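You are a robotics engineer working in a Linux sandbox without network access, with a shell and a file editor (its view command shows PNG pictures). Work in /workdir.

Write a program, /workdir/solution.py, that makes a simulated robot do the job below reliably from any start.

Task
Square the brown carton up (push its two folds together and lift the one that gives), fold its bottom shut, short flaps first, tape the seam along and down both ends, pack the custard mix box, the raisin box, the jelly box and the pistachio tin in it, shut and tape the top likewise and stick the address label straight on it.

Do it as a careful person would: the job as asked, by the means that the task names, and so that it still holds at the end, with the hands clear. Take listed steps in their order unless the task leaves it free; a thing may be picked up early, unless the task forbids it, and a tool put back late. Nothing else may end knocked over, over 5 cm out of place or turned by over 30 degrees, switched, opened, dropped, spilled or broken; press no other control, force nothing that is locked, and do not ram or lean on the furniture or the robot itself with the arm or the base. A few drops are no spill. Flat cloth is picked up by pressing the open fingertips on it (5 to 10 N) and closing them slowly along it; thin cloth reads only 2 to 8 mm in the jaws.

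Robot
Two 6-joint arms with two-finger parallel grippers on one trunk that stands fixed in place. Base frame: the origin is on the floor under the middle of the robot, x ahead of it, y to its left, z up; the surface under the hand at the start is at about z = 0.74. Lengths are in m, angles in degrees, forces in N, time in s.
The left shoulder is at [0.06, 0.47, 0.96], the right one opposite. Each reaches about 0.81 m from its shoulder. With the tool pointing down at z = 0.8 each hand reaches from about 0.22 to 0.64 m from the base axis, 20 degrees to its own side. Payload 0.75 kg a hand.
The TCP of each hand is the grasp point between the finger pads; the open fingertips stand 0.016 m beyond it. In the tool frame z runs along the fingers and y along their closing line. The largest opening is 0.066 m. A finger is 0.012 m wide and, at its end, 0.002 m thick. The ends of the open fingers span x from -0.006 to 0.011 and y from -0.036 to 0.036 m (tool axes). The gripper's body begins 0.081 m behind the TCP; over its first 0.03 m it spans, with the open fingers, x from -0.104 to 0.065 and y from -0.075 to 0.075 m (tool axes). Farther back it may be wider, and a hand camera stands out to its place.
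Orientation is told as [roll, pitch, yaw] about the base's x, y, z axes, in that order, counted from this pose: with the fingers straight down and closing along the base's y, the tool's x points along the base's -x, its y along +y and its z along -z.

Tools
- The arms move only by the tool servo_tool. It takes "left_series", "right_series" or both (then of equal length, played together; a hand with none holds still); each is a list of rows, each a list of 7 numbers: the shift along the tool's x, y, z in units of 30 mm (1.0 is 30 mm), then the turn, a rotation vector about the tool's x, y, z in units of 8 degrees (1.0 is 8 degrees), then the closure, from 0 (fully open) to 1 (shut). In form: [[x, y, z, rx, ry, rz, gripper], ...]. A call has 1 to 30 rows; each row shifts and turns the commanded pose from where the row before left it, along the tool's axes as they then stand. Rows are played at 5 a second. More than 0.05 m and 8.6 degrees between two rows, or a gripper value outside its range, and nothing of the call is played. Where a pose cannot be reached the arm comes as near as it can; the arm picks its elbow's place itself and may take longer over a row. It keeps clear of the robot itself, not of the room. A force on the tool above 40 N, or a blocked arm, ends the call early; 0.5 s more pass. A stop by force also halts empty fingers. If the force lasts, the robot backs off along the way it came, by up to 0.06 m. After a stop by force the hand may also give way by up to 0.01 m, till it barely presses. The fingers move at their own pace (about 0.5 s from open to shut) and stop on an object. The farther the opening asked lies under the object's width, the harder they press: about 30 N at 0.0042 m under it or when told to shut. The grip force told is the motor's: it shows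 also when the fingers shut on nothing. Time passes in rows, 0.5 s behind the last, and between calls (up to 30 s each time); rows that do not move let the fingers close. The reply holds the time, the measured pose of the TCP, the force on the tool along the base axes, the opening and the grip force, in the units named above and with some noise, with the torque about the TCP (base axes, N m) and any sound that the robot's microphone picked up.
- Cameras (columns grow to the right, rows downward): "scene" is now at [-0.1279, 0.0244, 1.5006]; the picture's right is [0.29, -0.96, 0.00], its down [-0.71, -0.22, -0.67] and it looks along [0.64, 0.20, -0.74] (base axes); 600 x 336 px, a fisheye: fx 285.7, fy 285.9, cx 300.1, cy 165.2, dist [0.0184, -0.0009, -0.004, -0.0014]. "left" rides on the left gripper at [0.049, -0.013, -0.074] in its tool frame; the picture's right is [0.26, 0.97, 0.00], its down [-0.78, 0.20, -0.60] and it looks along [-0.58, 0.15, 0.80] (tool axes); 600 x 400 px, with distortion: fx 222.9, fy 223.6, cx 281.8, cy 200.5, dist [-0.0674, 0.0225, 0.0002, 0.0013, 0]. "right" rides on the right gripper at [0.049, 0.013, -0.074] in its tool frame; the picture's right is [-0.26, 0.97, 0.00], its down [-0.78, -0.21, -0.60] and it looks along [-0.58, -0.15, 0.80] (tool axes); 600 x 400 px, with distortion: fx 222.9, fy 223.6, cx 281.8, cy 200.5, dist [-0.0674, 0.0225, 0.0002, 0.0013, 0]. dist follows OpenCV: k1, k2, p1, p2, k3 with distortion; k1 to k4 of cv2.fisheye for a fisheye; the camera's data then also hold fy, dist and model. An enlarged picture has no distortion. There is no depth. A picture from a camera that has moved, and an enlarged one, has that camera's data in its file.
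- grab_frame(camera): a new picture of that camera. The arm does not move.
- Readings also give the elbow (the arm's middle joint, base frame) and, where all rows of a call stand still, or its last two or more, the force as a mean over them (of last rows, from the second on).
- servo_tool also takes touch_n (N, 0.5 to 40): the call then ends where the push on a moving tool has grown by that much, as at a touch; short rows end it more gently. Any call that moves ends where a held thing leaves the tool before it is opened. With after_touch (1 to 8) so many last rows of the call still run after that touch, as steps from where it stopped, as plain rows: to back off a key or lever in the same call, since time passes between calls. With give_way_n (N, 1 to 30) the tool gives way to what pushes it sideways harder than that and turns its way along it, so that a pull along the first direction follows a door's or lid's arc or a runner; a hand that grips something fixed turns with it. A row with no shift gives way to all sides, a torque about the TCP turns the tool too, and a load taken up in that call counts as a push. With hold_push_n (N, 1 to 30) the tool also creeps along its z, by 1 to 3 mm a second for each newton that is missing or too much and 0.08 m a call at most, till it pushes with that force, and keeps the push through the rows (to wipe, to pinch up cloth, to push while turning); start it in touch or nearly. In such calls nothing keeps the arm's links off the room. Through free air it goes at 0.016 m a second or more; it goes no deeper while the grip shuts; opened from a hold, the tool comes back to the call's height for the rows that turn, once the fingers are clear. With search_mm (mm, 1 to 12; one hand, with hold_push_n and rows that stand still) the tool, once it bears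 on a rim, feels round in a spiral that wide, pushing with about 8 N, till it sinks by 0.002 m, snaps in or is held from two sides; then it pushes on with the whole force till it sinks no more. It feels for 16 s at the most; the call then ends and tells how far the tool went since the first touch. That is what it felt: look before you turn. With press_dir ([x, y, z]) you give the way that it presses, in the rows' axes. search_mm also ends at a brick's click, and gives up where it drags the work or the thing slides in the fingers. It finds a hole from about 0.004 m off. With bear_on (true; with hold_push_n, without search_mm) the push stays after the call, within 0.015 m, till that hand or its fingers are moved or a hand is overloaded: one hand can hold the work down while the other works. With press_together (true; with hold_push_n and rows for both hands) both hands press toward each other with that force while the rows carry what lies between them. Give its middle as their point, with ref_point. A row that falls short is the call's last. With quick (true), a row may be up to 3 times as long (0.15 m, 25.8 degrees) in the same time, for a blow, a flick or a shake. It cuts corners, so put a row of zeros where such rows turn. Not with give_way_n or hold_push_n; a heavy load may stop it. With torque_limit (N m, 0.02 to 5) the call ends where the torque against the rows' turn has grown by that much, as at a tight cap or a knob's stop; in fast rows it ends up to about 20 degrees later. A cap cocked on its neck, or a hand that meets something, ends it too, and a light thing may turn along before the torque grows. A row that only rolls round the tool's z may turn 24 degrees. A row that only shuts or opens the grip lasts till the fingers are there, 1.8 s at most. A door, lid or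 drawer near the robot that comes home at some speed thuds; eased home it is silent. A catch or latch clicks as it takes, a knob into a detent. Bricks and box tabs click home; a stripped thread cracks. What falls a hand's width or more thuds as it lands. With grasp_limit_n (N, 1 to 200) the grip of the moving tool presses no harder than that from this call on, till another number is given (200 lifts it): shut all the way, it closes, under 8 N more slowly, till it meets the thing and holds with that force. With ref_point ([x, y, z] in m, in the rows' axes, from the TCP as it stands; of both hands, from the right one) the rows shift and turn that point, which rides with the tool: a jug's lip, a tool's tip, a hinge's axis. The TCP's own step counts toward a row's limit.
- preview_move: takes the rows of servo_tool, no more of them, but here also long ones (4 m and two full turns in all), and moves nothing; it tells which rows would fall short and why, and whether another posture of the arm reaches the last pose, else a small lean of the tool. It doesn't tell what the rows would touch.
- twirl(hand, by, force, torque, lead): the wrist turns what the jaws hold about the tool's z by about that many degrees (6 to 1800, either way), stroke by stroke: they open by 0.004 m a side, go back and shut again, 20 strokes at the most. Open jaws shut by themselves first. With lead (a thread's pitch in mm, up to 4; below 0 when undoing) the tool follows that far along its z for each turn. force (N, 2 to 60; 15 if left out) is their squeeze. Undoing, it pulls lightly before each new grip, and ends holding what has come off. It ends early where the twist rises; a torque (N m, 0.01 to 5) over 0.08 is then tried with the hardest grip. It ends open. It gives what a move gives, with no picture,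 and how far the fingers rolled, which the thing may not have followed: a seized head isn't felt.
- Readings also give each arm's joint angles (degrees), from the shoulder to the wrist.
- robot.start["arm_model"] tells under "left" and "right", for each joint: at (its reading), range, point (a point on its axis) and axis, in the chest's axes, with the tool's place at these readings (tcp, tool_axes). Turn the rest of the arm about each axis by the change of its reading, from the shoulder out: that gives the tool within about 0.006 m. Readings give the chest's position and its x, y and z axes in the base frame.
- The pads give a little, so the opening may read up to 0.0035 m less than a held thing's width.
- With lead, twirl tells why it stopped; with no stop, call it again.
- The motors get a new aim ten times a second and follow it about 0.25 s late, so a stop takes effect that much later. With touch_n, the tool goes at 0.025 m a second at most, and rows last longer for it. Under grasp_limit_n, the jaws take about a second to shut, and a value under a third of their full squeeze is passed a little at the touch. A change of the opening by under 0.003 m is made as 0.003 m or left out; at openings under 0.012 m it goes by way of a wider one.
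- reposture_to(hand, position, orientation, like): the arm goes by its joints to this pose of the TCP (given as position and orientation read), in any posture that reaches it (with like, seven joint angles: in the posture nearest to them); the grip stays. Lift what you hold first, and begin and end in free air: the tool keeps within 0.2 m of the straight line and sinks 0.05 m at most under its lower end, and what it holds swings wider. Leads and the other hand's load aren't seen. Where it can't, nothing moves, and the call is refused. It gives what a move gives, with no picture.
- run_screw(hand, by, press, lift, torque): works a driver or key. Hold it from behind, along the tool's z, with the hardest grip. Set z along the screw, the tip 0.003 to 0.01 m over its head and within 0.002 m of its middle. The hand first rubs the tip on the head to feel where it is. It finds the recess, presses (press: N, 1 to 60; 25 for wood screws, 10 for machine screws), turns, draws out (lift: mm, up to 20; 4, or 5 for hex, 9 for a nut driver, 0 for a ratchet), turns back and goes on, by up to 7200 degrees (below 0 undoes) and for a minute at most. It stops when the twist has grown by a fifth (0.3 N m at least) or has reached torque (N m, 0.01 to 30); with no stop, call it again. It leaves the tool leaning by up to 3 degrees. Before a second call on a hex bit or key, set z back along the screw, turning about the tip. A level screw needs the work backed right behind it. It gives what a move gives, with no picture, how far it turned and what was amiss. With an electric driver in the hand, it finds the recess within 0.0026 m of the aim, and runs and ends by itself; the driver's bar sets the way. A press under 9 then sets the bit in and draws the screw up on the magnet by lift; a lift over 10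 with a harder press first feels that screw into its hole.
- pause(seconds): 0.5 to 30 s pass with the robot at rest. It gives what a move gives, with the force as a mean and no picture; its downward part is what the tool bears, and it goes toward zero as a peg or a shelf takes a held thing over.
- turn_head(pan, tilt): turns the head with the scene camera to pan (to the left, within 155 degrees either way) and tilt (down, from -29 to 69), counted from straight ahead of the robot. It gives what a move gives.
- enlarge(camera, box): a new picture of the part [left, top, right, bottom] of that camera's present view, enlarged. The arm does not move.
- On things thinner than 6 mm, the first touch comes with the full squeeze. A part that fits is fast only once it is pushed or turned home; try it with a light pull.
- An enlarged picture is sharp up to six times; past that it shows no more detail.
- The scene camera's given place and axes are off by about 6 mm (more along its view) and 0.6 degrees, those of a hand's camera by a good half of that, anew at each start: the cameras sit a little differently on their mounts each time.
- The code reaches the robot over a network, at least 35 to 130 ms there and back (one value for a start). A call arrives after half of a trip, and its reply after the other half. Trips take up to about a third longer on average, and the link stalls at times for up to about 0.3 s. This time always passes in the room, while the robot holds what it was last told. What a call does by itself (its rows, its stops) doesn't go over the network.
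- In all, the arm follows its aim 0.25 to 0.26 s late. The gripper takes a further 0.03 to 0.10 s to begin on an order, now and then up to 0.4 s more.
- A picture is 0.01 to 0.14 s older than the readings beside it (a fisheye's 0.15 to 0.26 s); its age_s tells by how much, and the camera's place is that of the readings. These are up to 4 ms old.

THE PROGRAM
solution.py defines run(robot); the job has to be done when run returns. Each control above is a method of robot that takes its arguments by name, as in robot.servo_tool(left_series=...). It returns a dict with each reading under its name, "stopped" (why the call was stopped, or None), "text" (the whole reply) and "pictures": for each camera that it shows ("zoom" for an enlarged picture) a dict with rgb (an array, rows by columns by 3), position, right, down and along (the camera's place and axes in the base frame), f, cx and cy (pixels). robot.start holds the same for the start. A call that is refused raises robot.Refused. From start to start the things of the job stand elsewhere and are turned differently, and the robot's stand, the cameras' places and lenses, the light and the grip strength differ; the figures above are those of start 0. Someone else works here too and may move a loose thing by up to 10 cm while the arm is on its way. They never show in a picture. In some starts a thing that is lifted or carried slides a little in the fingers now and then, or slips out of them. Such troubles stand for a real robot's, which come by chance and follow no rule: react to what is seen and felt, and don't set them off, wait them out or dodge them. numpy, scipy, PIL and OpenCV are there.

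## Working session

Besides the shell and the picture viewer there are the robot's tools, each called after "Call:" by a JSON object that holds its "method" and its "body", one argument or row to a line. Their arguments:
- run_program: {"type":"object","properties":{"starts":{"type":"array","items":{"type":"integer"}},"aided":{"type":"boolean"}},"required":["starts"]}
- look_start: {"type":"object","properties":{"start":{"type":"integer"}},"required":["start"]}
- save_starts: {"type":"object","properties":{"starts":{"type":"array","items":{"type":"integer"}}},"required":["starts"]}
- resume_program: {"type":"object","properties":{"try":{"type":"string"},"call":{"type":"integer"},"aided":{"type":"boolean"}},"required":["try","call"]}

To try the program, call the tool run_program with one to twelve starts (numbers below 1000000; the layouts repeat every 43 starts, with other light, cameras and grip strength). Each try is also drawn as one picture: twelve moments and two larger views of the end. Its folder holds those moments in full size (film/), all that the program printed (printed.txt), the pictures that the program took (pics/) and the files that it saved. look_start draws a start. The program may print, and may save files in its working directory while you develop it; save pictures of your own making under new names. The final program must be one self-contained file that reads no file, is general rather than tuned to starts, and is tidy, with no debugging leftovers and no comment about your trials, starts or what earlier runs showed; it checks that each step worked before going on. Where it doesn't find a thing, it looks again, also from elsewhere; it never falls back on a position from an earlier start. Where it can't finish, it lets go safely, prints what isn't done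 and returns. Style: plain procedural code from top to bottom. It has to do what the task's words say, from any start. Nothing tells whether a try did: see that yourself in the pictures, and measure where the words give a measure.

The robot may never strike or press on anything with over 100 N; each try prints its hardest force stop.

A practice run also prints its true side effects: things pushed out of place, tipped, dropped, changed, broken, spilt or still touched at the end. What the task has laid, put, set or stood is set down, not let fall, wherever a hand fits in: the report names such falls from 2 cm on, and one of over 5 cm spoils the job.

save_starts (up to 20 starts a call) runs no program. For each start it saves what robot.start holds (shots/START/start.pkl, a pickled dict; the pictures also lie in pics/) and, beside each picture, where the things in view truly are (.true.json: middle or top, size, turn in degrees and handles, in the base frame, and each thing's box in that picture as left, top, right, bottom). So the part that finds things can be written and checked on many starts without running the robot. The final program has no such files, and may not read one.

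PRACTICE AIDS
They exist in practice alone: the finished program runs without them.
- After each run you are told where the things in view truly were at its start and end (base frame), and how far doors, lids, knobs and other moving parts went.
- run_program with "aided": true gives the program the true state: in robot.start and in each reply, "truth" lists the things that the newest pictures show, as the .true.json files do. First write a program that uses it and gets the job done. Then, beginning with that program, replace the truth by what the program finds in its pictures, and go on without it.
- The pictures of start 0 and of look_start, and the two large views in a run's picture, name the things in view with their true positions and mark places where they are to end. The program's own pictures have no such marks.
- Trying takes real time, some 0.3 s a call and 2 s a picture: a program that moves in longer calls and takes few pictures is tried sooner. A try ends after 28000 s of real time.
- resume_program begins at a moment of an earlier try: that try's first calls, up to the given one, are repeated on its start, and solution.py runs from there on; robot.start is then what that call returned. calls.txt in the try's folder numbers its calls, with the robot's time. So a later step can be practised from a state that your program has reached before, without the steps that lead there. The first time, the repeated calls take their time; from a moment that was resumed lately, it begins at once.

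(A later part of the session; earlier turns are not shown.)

```bash
cd /workdir; ls; wc -l s/*.py; cat s/10_base.py
```

```text
b.py
cal.py
col.py
dbg.py
dl.py
dry.py
ed.py
l.sh
lay.py
layouts.pkl
ll.sh
m.sh
montage.py
old
ortho.py
pics
rd.py
rp.py
runs
s
shots
sm.sh
solution.py
start0
sweep.py
t.py
t_cal.py
t_cal2.py
t_cal3.py
t_cal4.py
t_dim.py
t_s.py
tail.py
v
vz.py
x
  399 s/10_base.py
  246 s/20_vision.py
  132 s/25_survey.py
  409 s/30_carton.py
  231 s/40_tape.py
   92 s/50_pack.py
  102 s/60_label.py
  109 s/70_job.py
 1720 total
import cv2
import numpy as np
from scipy import ndimage, optimize
from scipy.spatial.transform import Rotation

X, Y, Z = np.eye(3)
HANDS = ('left', 'right')
SIDE = {'left': 1, 'right': -1}
TABLE = 0.74

state = {}
arms = {}


# ---------------------------------------------------------------- geometry

def vec(*values):
    return np.array(values, float)


def unit(v):
    return v / np.linalg.norm(v)


def sin(degrees):
    return np.sin(np.radians(degrees))


def cos(degrees):
    return np.cos(np.radians(degrees))


def rot(axis, degrees):
    return Rotation.from_rotvec(unit(axis) * np.radians(degrees)).as_matrix()


def rotvec(matrix):
    return np.degrees(Rotation.from_matrix(matrix).as_rotvec())


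def heading(v):
    return np.degrees(np.arctan2(v[1], v[0]))


def wrap(degrees, period=360):
    return (degrees + period / 2) % period - period / 2


def tool_axes(z, x):
    """Tool axes with the fingers along z and the camera's side towards x."""
    z = unit(z)
    x = unit(x - z * (z @ x))
    return np.column_stack([x, np.cross(z, x), z])


# ---------------------------------------------------------------- arm model
# A pose is (place of the fingertips, tool axes).

DOWN = np.diag([-1.0, 1.0, -1.0])
UPPER_ARM, FOREARM, HAND, TIP = 0.3059, 0.3, 0.2157, 0.016
JOINT_LOW = vec(-172, -102, 5, -172, -103, -172)
JOINT_HIGH = vec(172, 68, 175, 172, 124, 172)
JOINT_LAG = vec(0.1, 0.66, 0.37, 0.2, 0.22, 0.15)
JOINT_STIFFNESS = vec(68, 240, 220, 55, 70, 10)
OUTLINE = np.array([(x, side * y, z) for side in (-1, 1) for x, y, z in (
    (0, 0.036, 0), (0.066, 0.025, -0.086), (0.066, 0.025, -0.116), (0, 0.08, -0.097), (0, 0.08, -0.141),
    (-0.106, 0.025, -0.097), (-0.106, 0.025, -0.166), (0.03, 0.03, -0.25), (-0.03, 0.03, -0.25))])


def shoulder(hand):
    return vec(0.06, 0.47 * SIDE[hand], 0.96)


def joint_signs(hand):
    return vec(-SIDE[hand], 1, 1, -SIDE[hand], 1, -SIDE[hand])


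def chain(hand, joints):
    """Pose, joint axes and points on those axes at these joint angles."""
    q = joints * joint_signs(hand)
    waist = rot(Z, q[0])
    elbow = shoulder(hand) + waist @ rot(Y, q[1] + 11.31) @ Z * UPPER_ARM
    forearm = waist @ rot(Y, q[1] + q[2] - 90)
    wrist = elbow + forearm @ X * FOREARM
    bent = forearm @ rot(X, q[3]) @ rot(Y, q[4])
    axes = np.array([Z, waist @ Y, waist @ Y, forearm @ X, bent @ Y, bent @ X])
    points = np.array([shoulder(hand), shoulder(hand), elbow, wrist, wrist, wrist])
    pose = (wrist + bent @ X * HAND, bent @ rot(X, q[5]) @ rot(Y, -90) @ DOWN)
    return pose, axes * joint_signs(hand)[:, None], points


def flip(joints):
    """The same pose with the wrist bent the other way."""
    return joints * vec(1, 1, 1, 1, -1, 1) + vec(0, 0, 0, 180, 0, 180)


def solve(hand, pose, near=None):
    """Joint angles for a pose: nearest to `near`, else with the wrist bent down."""
    wrist = pose[0] - HAND * pose[1][:, 2] - shoulder(hand)
    out, far = np.hypot(wrist[0], wrist[1]), np.linalg.norm(wrist)
    if far > UPPER_ARM + FOREARM - 0.004:
        return None
    lean = np.arctan2(out, wrist[2]) - np.arccos(
        (UPPER_ARM ** 2 + far ** 2 - FOREARM ** 2) / (2 * UPPER_ARM * far))
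    pitch = np.degrees(np.arctan2(UPPER_ARM * np.cos(lean) - wrist[2], out - UPPER_ARM * np.sin(lean)))
    lift = np.degrees(lean) - 11.31
    rest = (rot(Z, heading(wrist)) @ rot(Y, pitch)).T @ pose[1] @ DOWN @ rot(Y, 90)
    roll, bend, twist = Rotation.from_matrix(rest).as_euler('XYX', degrees=True)
    q = vec(heading(wrist), lift, pitch + 90 - lift, roll, bend, twist) * joint_signs(hand)
    if near is None:
        return q
    return min((near + wrap(c - near) for c in (q, flip(q))), key=lambda c: np.abs(c - near).sum())


def allowed(joints):
    return joints is not None and (joints > JOINT_LOW).all() and (joints < JOINT_HIGH).all()


def in_reach(hand, point, axes):
    """The pose, with the hand leaning towards its shoulder as far as it takes to reach the point."""
    back = shoulder(hand) - point
    for lean in range(46):
        leant = rot(np.cross(back, axes[:, 2]), lean) @ axes
        if np.linalg.norm(back + leant[:, 2] * HAND) < 0.582:
            break
    return point, leant


# ---------------------------------------------------------------- moving

def note(reply):
    state.update(reply=reply, heard=state['heard'] + reply.get('heard', ''))
    return reply


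def told_joints(hand):
    return np.delete(state['reply'][hand + '_joint angles'], 2)


def told_pose(hand):
    axes = Rotation.from_euler('xyz', state['reply'][hand + '_orientation'], degrees=True).as_matrix() @ DOWN
    return vec(*state['reply'][hand + '_position']) + axes[:, 2] * TIP, axes


def corrected(hand, pose, joints, offset):
    """Where a pose that rides on the hand truly is, when the joints stand off their readings by `offset`."""
    (told, told_axes), (true, true_axes) = chain(hand, joints)[0], chain(hand, joints + offset)[0]
    turn = true_axes @ told_axes.T
    return true + turn @ (pose[0] - told), turn @ pose[1]


def read_joints(hand):
    return told_joints(hand) + arms[hand]['offset']


def read_pose(hand):
    return corrected(hand, told_pose(hand), told_joints(hand), arms[hand]['offset'])


def read_gap(hand):
    return state['reply'][hand + '_finger_gap']


def read_force(hand):
    return vec(*state['reply'][hand + '_force'])


def rest_at_reading(hand):
    arms[hand].update(aim=read_pose(hand), sent=told_pose(hand), joints=read_joints(hand), way=np.zeros(6))


def wake_up(robot):
    state.update(robot=robot, heard='', heap=(np.zeros(3), 0, 0),
                 mounts={camera: np.zeros(6) for camera in HANDS + ('scene',)})
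    note(robot.start)
    for hand in HANDS:
        arms[hand] = {'grip': 0.0, 'sag': vec(0, -0.3, 0.05, 0, -0.14, 0), 'push': np.zeros(3),
                      'point': np.zeros(3), 'load': np.zeros((1, 3)), 'offset': np.zeros(6), 'holds': None}
        rest_at_reading(hand)


def step_count(a, b, speed, turn):
    steps = max(np.linalg.norm(b[0] - a[0]) / speed, np.linalg.norm(rotvec(a[1].T @ b[1])) / turn)
    return max(1, int(np.ceil(steps - 1e-6)))


def between(a, b, share):
    turn = Rotation.from_rotvec(np.radians(rotvec(a[1].T @ b[1])) * share).as_matrix()
    return a[0] + (b[0] - a[0]) * share, a[1] @ turn


def row_between(a, b, grip):
    shift = (b[0] - b[1][:, 2] * TIP) - (a[0] - a[1][:, 2] * TIP)
    return [float(v) for v in (*(a[1].T @ shift / 0.03), *(rotvec(a[1].T @ b[1]) / 8), grip)]


def commands(hand, path, push):
    """Poses that lead the soft, sticking joints along the path while the tip pushes."""
    arm = arms[hand]
    joints, way, poses = arm['joints'], arm['way'].copy(), []
    mark = read_joints(hand) if not arm['push'].any() and not push.any() else joints
    for count, pose in enumerate(path, 1):
        joints = solve(hand, pose, joints)
        if not allowed(joints):
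            raise RuntimeError(f'the {hand} hand cannot reach {np.round(pose[0], 3)}')
        moving = np.abs(joints - mark) > 0.15
        way, mark = np.where(moving, np.sign(joints - mark), way), np.where(moving, joints, mark)
        _, axes, points = chain(hand, joints)
        force = arm['push'] + (push - arm['push']) * count / len(path)
        give = np.degrees(np.cross(axes, pose[0] + pose[1] @ arm['point'] - points) @ force / JOINT_STIFFNESS)
        poses.append(chain(hand, joints - arm['offset'] + way * JOINT_LAG + arm['sag'] + give)[0])
    return poses, joints, way


def play(paths, free=True, push=None, **options):
    """Plays one pose a row, and tells whether it got through untouched. In free air the lag is learned as sag."""
    push = {hand: (push or {}).get(hand, np.zeros(3)) for hand in paths}
    plans = {hand: commands(hand, paths[hand], push[hand]) for hand in paths}
    rows = {hand: [] for hand in paths}
    last = {hand: arms[hand]['sent'] for hand in paths}
    for index in range(len(next(iter(paths.values())))):
        steps = max(step_count(last[hand], plans[hand][0][index], 0.046, 8.4) for hand in paths)
        for hand in paths:
            poses = [between(last[hand], plans[hand][0][index], k / steps) for k in range(steps + 1)]
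            rows[hand] += [row_between(a, b, arms[hand]['grip']) for a, b in zip(poses, poses[1:])]
            last[hand] = poses[-1]
    for first in range(0, len(next(iter(rows.values()))), 30):
        series = {hand + '_series': rows[hand][first:first + 30] for hand in paths}
        reply = note(state['robot'].servo_tool(**series, **options))
        if reply['stopped']:
            for hand in paths:
                rest_at_reading(hand)
                arms[hand]['push'] = np.zeros(3)
            if 'touch_n' in options:
                return False
            raise RuntimeError(f"a move was {reply['stopped']}")
    for hand in paths:
        arm = arms[hand]
        arm.update(aim=paths[hand][-1], sent=last[hand], joints=plans[hand][1], way=plans[hand][2], push=push[hand])
        lag = arm['joints'] - read_joints(hand)
        if free and not push[hand].any() and np.abs(lag).max() < 6:
            arm['sag'] = arm['sag'] + 0.8 * np.clip(lag, -2.5, 2.5)
    return True


def as_lists(left, right):
    goals = {hand: goal for hand, goal in zip(HANDS, (left, right)) if goal is not None}
    goals = {hand: goal if isinstance(goal, list) else [goal] for hand, goal in goals.items()}
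    longest = max(len(goal) for goal in goals.values())
    return {hand: goal + goal[-1:] * (longest - len(goal)) for hand, goal in goals.items()}


def move(left=None, right=None, speed=0.03, turn=7, wait=1, **options):
    """Straight lines through the given poses; speed and turn are per row."""
    goals = as_lists(left, right)
    paths = {hand: [arms[hand]['aim']] for hand in goals}
    for stage in zip(*goals.values()):
        steps = max(step_count(paths[hand][-1], goal, speed, turn) for hand, goal in zip(goals, stage))
        for hand, goal in zip(goals, stage):
            start = paths[hand][-1]
            paths[hand] += [between(start, goal, k / steps) for k in range(1, steps + 1)]
    return play({hand: path[1:] + path[-1:] * wait for hand, path in paths.items()}, **options)


def clears(hand, joints):
    """Whether the hand and its load pass over the things on the table."""
    place, axes = chain(hand, joints)[0]
    points = place + np.vstack([OUTLINE, arms[hand]['load']]) @ axes.T
    middle, radius, top = state['heap']
    near = np.linalg.norm((points - middle)[:, :2], axis=1) < radius
    return (points[:, 2] > TABLE + np.where(near, max(top + 0.025, 0.11), 0.11)).all()


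def swing(left=None, right=None, turn=7, wait=1, flipped=(), **options):
    """Even joint motion to the given poses: up, over the things on the table and down."""
    goals = {hand: goal for hand, goal in zip(HANDS, (left, right)) if goal is not None}
    ends, paths = {}, {}
    for hand, goal in goals.items():
        end = solve(hand, goal)
        ends[hand] = wrap(flip(end)) if hand in flipped and end is not None else end
        if not allowed(ends[hand]):
            raise RuntimeError(f'the {hand} hand cannot reach {np.round(goal[0], 3)}')
    steps = max(max(step_count(arms[hand]['aim'], goal, 0.03, turn),
                    int(np.abs(ends[hand] - arms[hand]['joints']).max() / turn) + 1) for hand, goal in goals.items())
    lift = vec(0, -1.5, 0, 0, 0, 0)
    for hand in goals:
        line = np.linspace(arms[hand]['joints'], ends[hand], steps + 1)
        need = np.array([next((k for k in range(30) if clears(hand, q + lift * k) or not allowed(q + lift * (k + 1))), 30)
                         for q in line])
        need = (need[None] - np.abs(np.arange(steps + 1)[None] - np.arange(steps + 1)[:, None])).max(1)
        route = [line[0] + lift * k for k in range(2, need[0], 2)] + list(line + need[:, None] * lift)
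        paths[hand] = [chain(hand, q)[0] for q in route + [line[-1] + lift * k for k in range(need[-1] - 1, -1, -2)]]
        paths[hand].append(goals[hand])
    longest = max(len(path) for path in paths.values()) + wait - 1
    play({hand: path + path[-1:] * (longest - len(path)) for hand, path in paths.items()}, **options)
    for hand in goals:
        if np.abs(read_joints(hand) - ends[hand]).max() > 45:
            reposture(hand, ends[hand])


def reposture(hand, joints):
    told = joints - arms[hand]['offset']
    place, axes = chain(hand, told)[0]
    note(state['robot'].reposture_to(
        hand=hand, position=(place - axes[:, 2] * TIP).tolist(), like=np.insert(told, 2, 0).tolist(),
        orientation=Rotation.from_matrix(axes @ DOWN).as_euler('xyz', degrees=True).tolist()))
    arms[hand].update(aim=chain(hand, joints)[0], sent=(place, axes), joints=joints, way=np.zeros(6))


def shifted(hand, shift):
    return arms[hand]['aim'][0] + shift, arms[hand]['aim'][1]


def settle(*hands):
    """Takes out what is left of the lag, in free air."""
    for _ in range(2):
        late = [h for h in hands if np.linalg.norm(read_pose(h)[0] - arms[h]['aim'][0]) > 0.002]
        if late:
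            move(**{hand: arms[hand]['aim'] for hand in late})


def jaws(left=None, right=None, **options):
    """Sets the closure, 0 open to 1 shut, and leaves the arms as they are."""
    series = {}
    for hand, closure in zip(HANDS, (left, right)):
        if closure is not None:
            arms[hand]['grip'] = float(closure)
            series[hand + '_series'] = [[0.0] * 6 + [float(closure)]]
    if note(state['robot'].servo_tool(**series, **options))['stopped']:
        for name in series:
            rest_at_reading(name.split('_')[0])


def release(hand, closure=0):
    jaws(**{hand: closure})
    arms[hand].update(holds=None, point=np.zeros(3), load=np.zeros((1, 3)))


def pause(seconds):
    note(state['robot'].pause(seconds=seconds))


# ---------------------------------------------------------------- cameras

def turn_head(pan, tilt):
    note(state['robot'].turn_head(pan=float(pan), tilt=float(tilt)))


def placed(picture, mount, offset=None):
    """The picture with its camera where it truly is; a mount is a shift and a turn in the camera's own axes."""
    pose = picture['told']
    if picture['camera'] in HANDS:
        pose = corrected(picture['camera'], pose, picture['joints'], offset)
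    frame = pose[1] @ picture['frame']
    axes = frame @ Rotation.from_rotvec(np.radians(mount[3:])).as_matrix() @ frame.T @ pose[1]
    return dict(picture, position=pose[0] + frame @ mount[:3], right=axes[:, 0], down=axes[:, 1], along=axes[:, 2])


def received(picture, camera, whole=None):
    axes = np.column_stack([picture['right'], picture['down'], picture['along']])
    axes = Rotation.from_matrix(axes).as_matrix()
    picture = dict(picture, camera=camera, told=(vec(*picture['position']), axes),
                   frame=np.eye(3) if whole is None else axes.T @ whole['told'][1],
                   joints=told_joints(camera) if camera in HANDS else None)
    picture = placed(picture, state['mounts'][camera], arms[camera]['offset'] if camera in HANDS else None)
    return develop(picture, None if whole is None else whole['white'])


def grab(camera):
    return received(state['robot'].grab_frame(camera=camera)['pictures'][camera], camera)


def project(picture, points):
    offset = np.asarray(points) - picture['position']
    x, y, z = offset @ picture['right'], offset @ picture['down'], offset @ picture['along']
    k = picture.get('dist')
    if picture.get('model') == 'fisheye':
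        radius = np.hypot(x, y) + 1e-12
        angle = np.arctan2(radius, z)
        scale = angle * np.polyval([k[3], k[2], k[1], k[0], 1], angle ** 2) / radius
        a, b = x * scale, y * scale
    else:
        a, b = x / np.maximum(z, 1e-3), y / np.maximum(z, 1e-3)
        if picture.get('model') == 'radial':
            r2 = np.minimum(a * a + b * b, 6)
            scale = np.polyval([k[4], k[1], k[0], 1], r2)
            a, b = (a * scale + 2 * k[2] * a * b + k[3] * (r2 + 2 * a * a),
                    b * scale + k[2] * (r2 + 2 * b * b) + 2 * k[3] * a * b)
    return np.stack([picture['cx'] + picture['f'] * a, picture['cy'] + picture.get('fy', picture['f']) * b], -1)


def enlarge(picture, point, radius):
    """A sharper picture of what lies within that radius of a point."""
    height, width = picture['rgb'].shape[:2]
    half = np.clip(radius * picture['f'] / np.linalg.norm(point - picture['position']), 20, height / 2 - 1)
    u, v = np.clip(project(picture, point), half, (width - half, height - half))
    box = [int(u - half), int(v - half), int(u + half), int(v + half)]
    zoom = state['robot'].enlarge(camera=picture['camera'], box=box)['pictures']['zoom']
    return received(zoom, picture['camera'], picture)
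```

```bash
cd /workdir; cat s/70_job.py; cat s/40_tape.py
```

```text
# ---------------------------------------------------------------- the job

BENCH, TIPPING = vec(0.375, -0.21, 122), vec(0.295, -0.17, 94)


def bring_to(goal):
    """Finds the carton and, unless it stands there, takes it to the goal."""
    box = find_again()
    for _ in range(3):
        if not box['lying'] and (np.abs(wrap(box['place'] - goal)) < (0.018, 0.018, 6)).all():
            brief('stands ' + fl(box))
            return box
        if len(box['flaps']):
            stand_up(box, goal)
        else:
            slide(box, goal)
        park(*HANDS)
        box = find_carton(goal, box['rim'], box['flaps'])
    raise RuntimeError('the carton cannot be brought into place')


def open_carton():
    place = state['places']['carton'] = lay_ready()
    square_up(place)
    park(*HANDS)
    middle, along = frame_at(place)
    rim = middle + along * (0.075 - fold_travel(place)) - np.cross(along, Z) * WALL / 2
    find_carton(vec(*rim[:2], heading(along)), BOTTOM_UP, lying=True, shear=10)
    brief('lying ' + fl('bottom'))


def shut_and_tape():
    box = bring_to(BENCH)
    if len(box['flaps']):
        fold_short_flaps(box)
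        fold_long_flaps(box)
    take_over_seam(box)
    park('right')
    box = find_carton(box['place'], box['rim'], ())
    take_gun()
    tape_right_end(box)
    hold_corner(box)
    tape_left_end(box)
    put_gun_back()
    back_off('left', 0.05)
    release('left')
    park(*HANDS)
    if not is_taped(find_again()):
        raise RuntimeError('the tape leaves part of the seam bare')
    brief('sealed ' + fl(state['box']))


def turn_over():
    box = bring_to(TIPPING)
    tip_over(box)
    park(*HANDS)
    rim = box['centre'] + np.cross(box['along'], Z) * 0.105
    find_carton(vec(*rim[:2], box['place'][2]), UPRIGHT, lying=True)
    brief('tipped ' + fl('top'))


def make_ready_for_packing():
    spread_flaps(bring_to(BENCH))
    park(*HANDS)
    find_carton(state['box']['place'], UPRIGHT, (0, 0, -20, -25))


def label_carton():
    bring_to(BENCH)
    hand, skew = take_label()
    stick_label(find_again(), hand, skew)
    print(lab())


def let_go():
    """Sets down what the hands hold, and draws them back."""
    for hand in HANDS[::-1]:
        rest_at_reading(hand)
        arms[hand]['push'] = np.zeros(3)
        if arms[hand]['holds'] == 'tape gun':
            move(right=shifted('right', Z * max(0.01, GUN_WAY[2] + 0.05 - arms['right']['aim'][0][2])), speed=0.015)
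            put_gun_back()
        elif arms[hand]['holds'] in GOODS and read_gap(hand) > 0.03:
            move(**{hand: shifted(hand, Z * max(0.01, TABLE + 0.24 - arms[hand]['aim'][0][2]))}, speed=0.015)
            hand_over(hand, arms[hand]['holds'])
        else:
            release(hand, min(arms[hand]['grip'], 0.65))
            back_off(hand, 0.03)
            move(**{hand: shifted(hand, Z * 0.02)})
    park(*HANDS)


def attempt(name, step, *details):
    """Does a step, and begins it anew where it goes wrong."""
    for _ in range(3):
        try:
            step(*details)
            return True
        except (RuntimeError, state['robot'].Refused) as trouble:
            print(f'TROUBLE [{CALL[0]}] {name}: {trouble}', where())
            let_go()
    return False


STEPS = [('find the things', survey), ('square the carton up', open_carton), ('shut and tape the bottom', shut_and_tape),
         ('turn the carton over', turn_over), ('stand the carton open', make_ready_for_packing),
         ('pack the custard mix box', pack, 'custard mix box', -1, 0), ('pack the pistachio tin', pack, 'pistachio tin', 1, 0),
         ('pack the jelly box', pack, 'jelly box', -1, 0.042), ('pack the raisin box', pack, 'raisin box', 1, 0.043),
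         ('shut and tape the top', shut_and_tape), ('stick the label on', label_carton)]
# ---------------------------------------------------------------- taping
# The gun's axes: x from the handle to the roller, z along the roll's axle.

ROLLER, GUN_GRIP = vec(0.1415, -0.0505, 0), vec(-0.04, -0.017, -0.019)
GUN_HAND = leaning(-X, 4, X)
PRESS = 12
GUN_WAY = vec(0.38, -0.47, TABLE + 0.3)
GUN_OUTLINE = np.array([(x, y, z) for x, y in ((0.15, -0.06), (0.08, 0.04), (0.03, 0.062), (-0.153, -0.03))
                        for z in (-0.029, 0.029)])


def held_gun(numbers):
    """The gun's middle and axes in the tool's axes, from how it has turned and slid in the fingers."""
    axes = GUN_HAND.T @ Rotation.from_rotvec(np.radians(numbers[:3])).as_matrix()
    return -axes @ (GUN_GRIP + numbers[3:]), axes


def gun_grip(place):
    middle, axes = vec(place[0], place[1], TABLE + 0.029), rot(Z, place[2])
    tips = middle + axes @ GUN_GRIP
    for skew in (0, 3, -3, 6, -6, 9, -9, 12, -12):
        hand = rot(Z, skew) @ axes @ GUN_HAND
        postures = [solve('right', (tips + Z * up, hand)) for up in (0, 0.1, 0.2)]
        if all(allowed(q) and abs(q[5] - postures[0][5]) < 90 and abs(q[5]) < 167 for q in postures):
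            return tips, hand
    raise RuntimeError('the tape gun lies out of reach')


def on_gun_way(tips, axes):
    """The pose half way between the gun's place and the carton, with the wrist rolled as at the gun's place."""
    return GUN_WAY, rot(Z, -heading(tips - shoulder('right'))) @ axes


def take_gun():
    """Lifts the gun in a light grip, so that its nose sinks till the handle lies against the hand."""
    place = state['places']['tape gun']
    arms['right']['grip'] = 0.0
    for _ in range(6):
        tips, axes = gun_grip(place)
        swing(right=(tips + Z * 0.11, axes), wait=3)
        near = sight('right', lying_gun, place, (0.01, 0.01, 5), 0.06, place[2] + np.arange(-30, 31, 6))
        if near is None:
            park('right')
            place = find_thing('tape gun', place)
            continue
        place, before = near, tips
        tips, axes = gun_grip(place)
        if np.linalg.norm(tips - before) > 0.02 or abs(solve('right', (tips, axes))[5] - arms['right']['joints'][5]) > 30:
            continue
        move(right=(tips + Z * 0.05, axes), speed=0.015)
        settle('right')
        if lies_at([grab('right')], lying_gun(place)) and move(right=(tips, axes), speed=0.006, touch_n=8):
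            jaws(right=1, grasp_limit_n=14)
            brief(f'gun {read_gap("right")} {state["reply"]["right_finger_force"]}')
            if 0.016 < read_gap('right') < 0.028:
                state['places']['tape gun'] = place
                hold_gun(vec(0, 47, 0, 0, 0, 0))
                move(right=(tips + Z * 0.02, axes), speed=0.005)
                move(right=(tips + Z * 0.155, axes), speed=0.015)
                jaws(right=1, grasp_limit_n=200)
                brief(f'gun {read_gap("right")} {state["reply"]["right_finger_force"]}')
                move(right=[(tips + Z * 0.2, axes), on_gun_way(tips, axes)], speed=0.02)
                return
            jaws(right=0)
        move(right=shifted('right', Z * 0.08), speed=0.015)
    raise RuntimeError('the tape gun cannot be picked up')


def hold_gun(numbers):
    middle, axes = held_gun(numbers)
    state['gun'] = numbers
    arms['right'].update(holds='tape gun', point=middle + axes @ ROLLER, load=middle + GUN_OUTLINE @ axes.T)


def measure_gun():
    """Sees how the gun sits in the fingers."""
    tips, hand = read_pose('right')

    def shape_at(numbers):
        middle, axes = held_gun(numbers)
        return gun_shape(tips + hand @ middle, hand @ axes)

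    pictures = [close_up(grab('scene'), shape_at(state['gun'])), grab('right')]
    spread = (2, 8, 2, 0.006, 0.001, 0.004)
    numbers, share, count = max((measure(pictures, shape_at, state['gun'] + vec(0, more, 0, 0, 0, 0), spread)
                                 for more in (-10, 0, 10)), key=lambda found: found[2])
    for p in pictures: seen(p, shape_at, numbers, share, count)
    if share < 0.35 or not 35 < numbers[1] < 60:
        raise RuntimeError('the tape gun does not sit right in the hand')
    hold_gun(numbers)


def gun_at(box, u, z, lean):
    """The hand's pose with the roller over the seam and the handle leaning along it."""
    down = -Z * cos(lean) - box['along'] * sin(lean)
    axle = np.cross(Z, box['along'])
    axes = np.column_stack([down, np.cross(axle, down), axle]) @ held_gun(state['gun'])[1].T
    return box_point(box, u, 0, z) - axes @ arms['right']['point'], axes


def roller_place(box):
    """Where the roller is: along the seam, across it and over the rim."""
    tips, axes = read_pose('right')
    offset = tips + axes @ arms['right']['point'] - box_point(box, 0, 0, 0)
    return vec(offset @ box['along'], offset @ np.cross(box['along'], Z), offset[2])


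def roll(box, u, z, lean, push=np.zeros(3), speed=0.006):
    """Leads the roller there, steering it back to the seam, and gives the sounds that were heard."""
    state['heard'] = ''
    tips, axes = gun_at(box, u, z, lean)
    move(right=(tips + np.cross(box['along'], Z) * state['steer'], axes), speed=speed, free=False, push={'right': push})
    state['steer'] = np.clip(state['steer'] - 0.5 * roller_place(box)[1], -0.01, 0.01)
    gun_note(f'{u} {z} {state["heard"]} {ints(roller_place(box)*1000)} L{ints(read_pose("left")[0]*1000)}')
    return state['heard']


def lay_along(box, *stages):
    """Rolls over the top, by (place, lean). Where no tape comes off the roll, it goes back and presses harder."""
    for (start, first_lean), (end, lean) in zip(stages, stages[1:]):
        for force in (PRESS, 16, 20):
            if 'rip' in roll(box, end, 0.015, lean, box['along'] * (end < 0) - Z * force):
                break
            roll(box, end, 0.022, lean)
            roll(box, start, 0.022, first_lean)
            roll(box, start, 0.015, first_lean, -Z * (force + 4))
        else:
            raise RuntimeError('the tape does not stick to the seam')


def hold_corner(box):
    """The left hand makes way for the gun and presses on the far left corner instead."""
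    way = rot(Z, -47) @ box['along']

    def corner(z, out=0.0):
        return box_point(box, 0.06, 0.06, z) + way * out, leaning(way, 62, way)

    back_off('left', 0.018)
    arms['left']['grip'] = 0.8
    move(left=[corner(0.03, 0.03), corner(0.015)], speed=0.015)
    move(left=corner(0.004), speed=0.005, free=False, push={'left': -Z * 12})


def back_off(hand, distance):
    """Takes the load off the fingertips and draws them back."""
    move(**{hand: arms[hand]['aim']}, free=False)
    move(**{hand: shifted(hand, unit(Z * 0.5 - arms[hand]['aim'][1][:, 2]) * distance)}, speed=0.006, free=False)


def tape_right_end(box):
    along = box['along']
    swing(right=gun_at(box, -0.21, 0.03, -20), turn=8, wait=3)
    measure_gun()
    gun_note('hang')
    move(right=gun_at(box, -0.14, -0.046, -35), speed=0.02)
    settle('right')
    state['steer'] = 0.0
    roll(box, -0.122, -0.046, -35, along * 3, 0.005)
    for force in (5, 7, 9, 11):
        roll(box, -0.122, -0.046, -35, along * force, 0.005)
        if 'rip' in roll(box, -0.122, -0.025, -35, along * force, 0.005):
            break
    else:
        raise RuntimeError('the tape does not stick to the right end')
    for u, z, lean, push in ((-0.122, 0, -35, along * force), (-0.118, 0.016, -30, along * 4), (-0.1, 0.026, -20, along),
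                             (-0.094, 0.024, -15, along), (-0.094, 0.015, -10, along * 2 - Z * 11)):
        roll(box, u, z, lean, push)
    lay_along(box, (-0.094, -10), (-0.062, -5), (-0.03, 0))


def tape_left_end(box):
    along = box['along']
    lay_along(box, (-0.03, 0), (0.01, 17), (0.045, 30), (0.08, 43))
    roll(box, 0.106, 0.012, 52, -Z * 6)
    roll(box, 0.124, -0.004, 57, -Z * 2)
    for top in (-0.012, -0.018, -0.024, -0.03):
        roll(box, 0.126, top, 59)
        if roller_place(box)[2] < -0.005:
            break
    heard = ''
    for force in (9, 11, 13):
        heard += roll(box, 0.122, top, 59, -along * force, 0.004) + roll(box, 0.122, top - 0.028, 59, -along * force, 0.004)
        if 'rip' in heard:
            break
    else:
        raise RuntimeError('the tape does not stick to the left end')
    for lean in (52, 46, 41, 36, 31, 26):
        if 'snap' not in heard:
            top -= 0.003
            heard = roll(box, 0.122, top - 0.028, lean, -along * 6, 0.004)
    if 'snap' not in heard:
        raise RuntimeError('the tape is not cut')
    roll(box, 0.145, top - 0.024, 42)
    move(right=[gun_at(box, 0.16, 0.04, 25), gun_at(box, 0.1, 0.1, 0), gun_at(box, -0.2, 0.1, -10)], speed=0.02)


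def put_gun_back():
    """Sets the gun's nose on the table and lowers the handle."""
    tips, axes = gun_grip(state['places']['tape gun'])
    forward = unit(axes[:, 0] * vec(1, 1, 0))
    nose = vec(*(tips + forward * 0.19)[:2], TABLE)

    def lowered(angle, up=0.0):
        return nose + rot(np.cross(Z, forward), angle) @ (tips - nose) + Z * up, axes

    swing(right=on_gun_way(tips, axes), turn=8)
    move(right=lowered(50, 0.03))
    move(right=[lowered(angle) for angle in (50, 40, 30, 20, 10, 0)], speed=0.01, free=False)
    release('right')
    move(right=shifted('right', Z * 0.13))


def covered(picture, points, across):
    """Whether tape, which is deeper in colour than the card beside it, lies on both sides of these points."""
    beside, on = (np.array([sample(picture['saturation'], project(picture, points + across * v)) for v in (-far, far)])
                  for far in (0.055, 0.006))
    print('  tape', np.round(np.nanmedian(beside), 2), np.round(on.min(0), 1))
    return (on > 1.18 * np.nanmedian(beside)).mean() > 0.85


def is_taped(box):
    """Looks along the seam and at the left end with the head, and at the right end with the right hand."""
    across = np.cross(box['along'], Z)
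    seam = np.linspace(box_point(box, -0.1, 0, SHUT), box_point(box, 0.1, 0, SHUT), 14)
    left, right = (np.linspace(box_point(box, u, 0, -0.004), box_point(box, u, 0, -0.028), 5) for u in (0.108, -0.108))
    picture = close_up(grab('scene'), box['shape'])
    arms['right']['grip'] = 0.0
    swing(right=looking_at('right', right[-1] - Z * 0.05, unit(Z * 1.3 - box['along']), 0.3, box['along']), wait=3)
    seen_from_right = grab('right')
    park('right')
    return covered(picture, seam, across) & covered(picture, left, across) & covered(seen_from_right, right, across)
```

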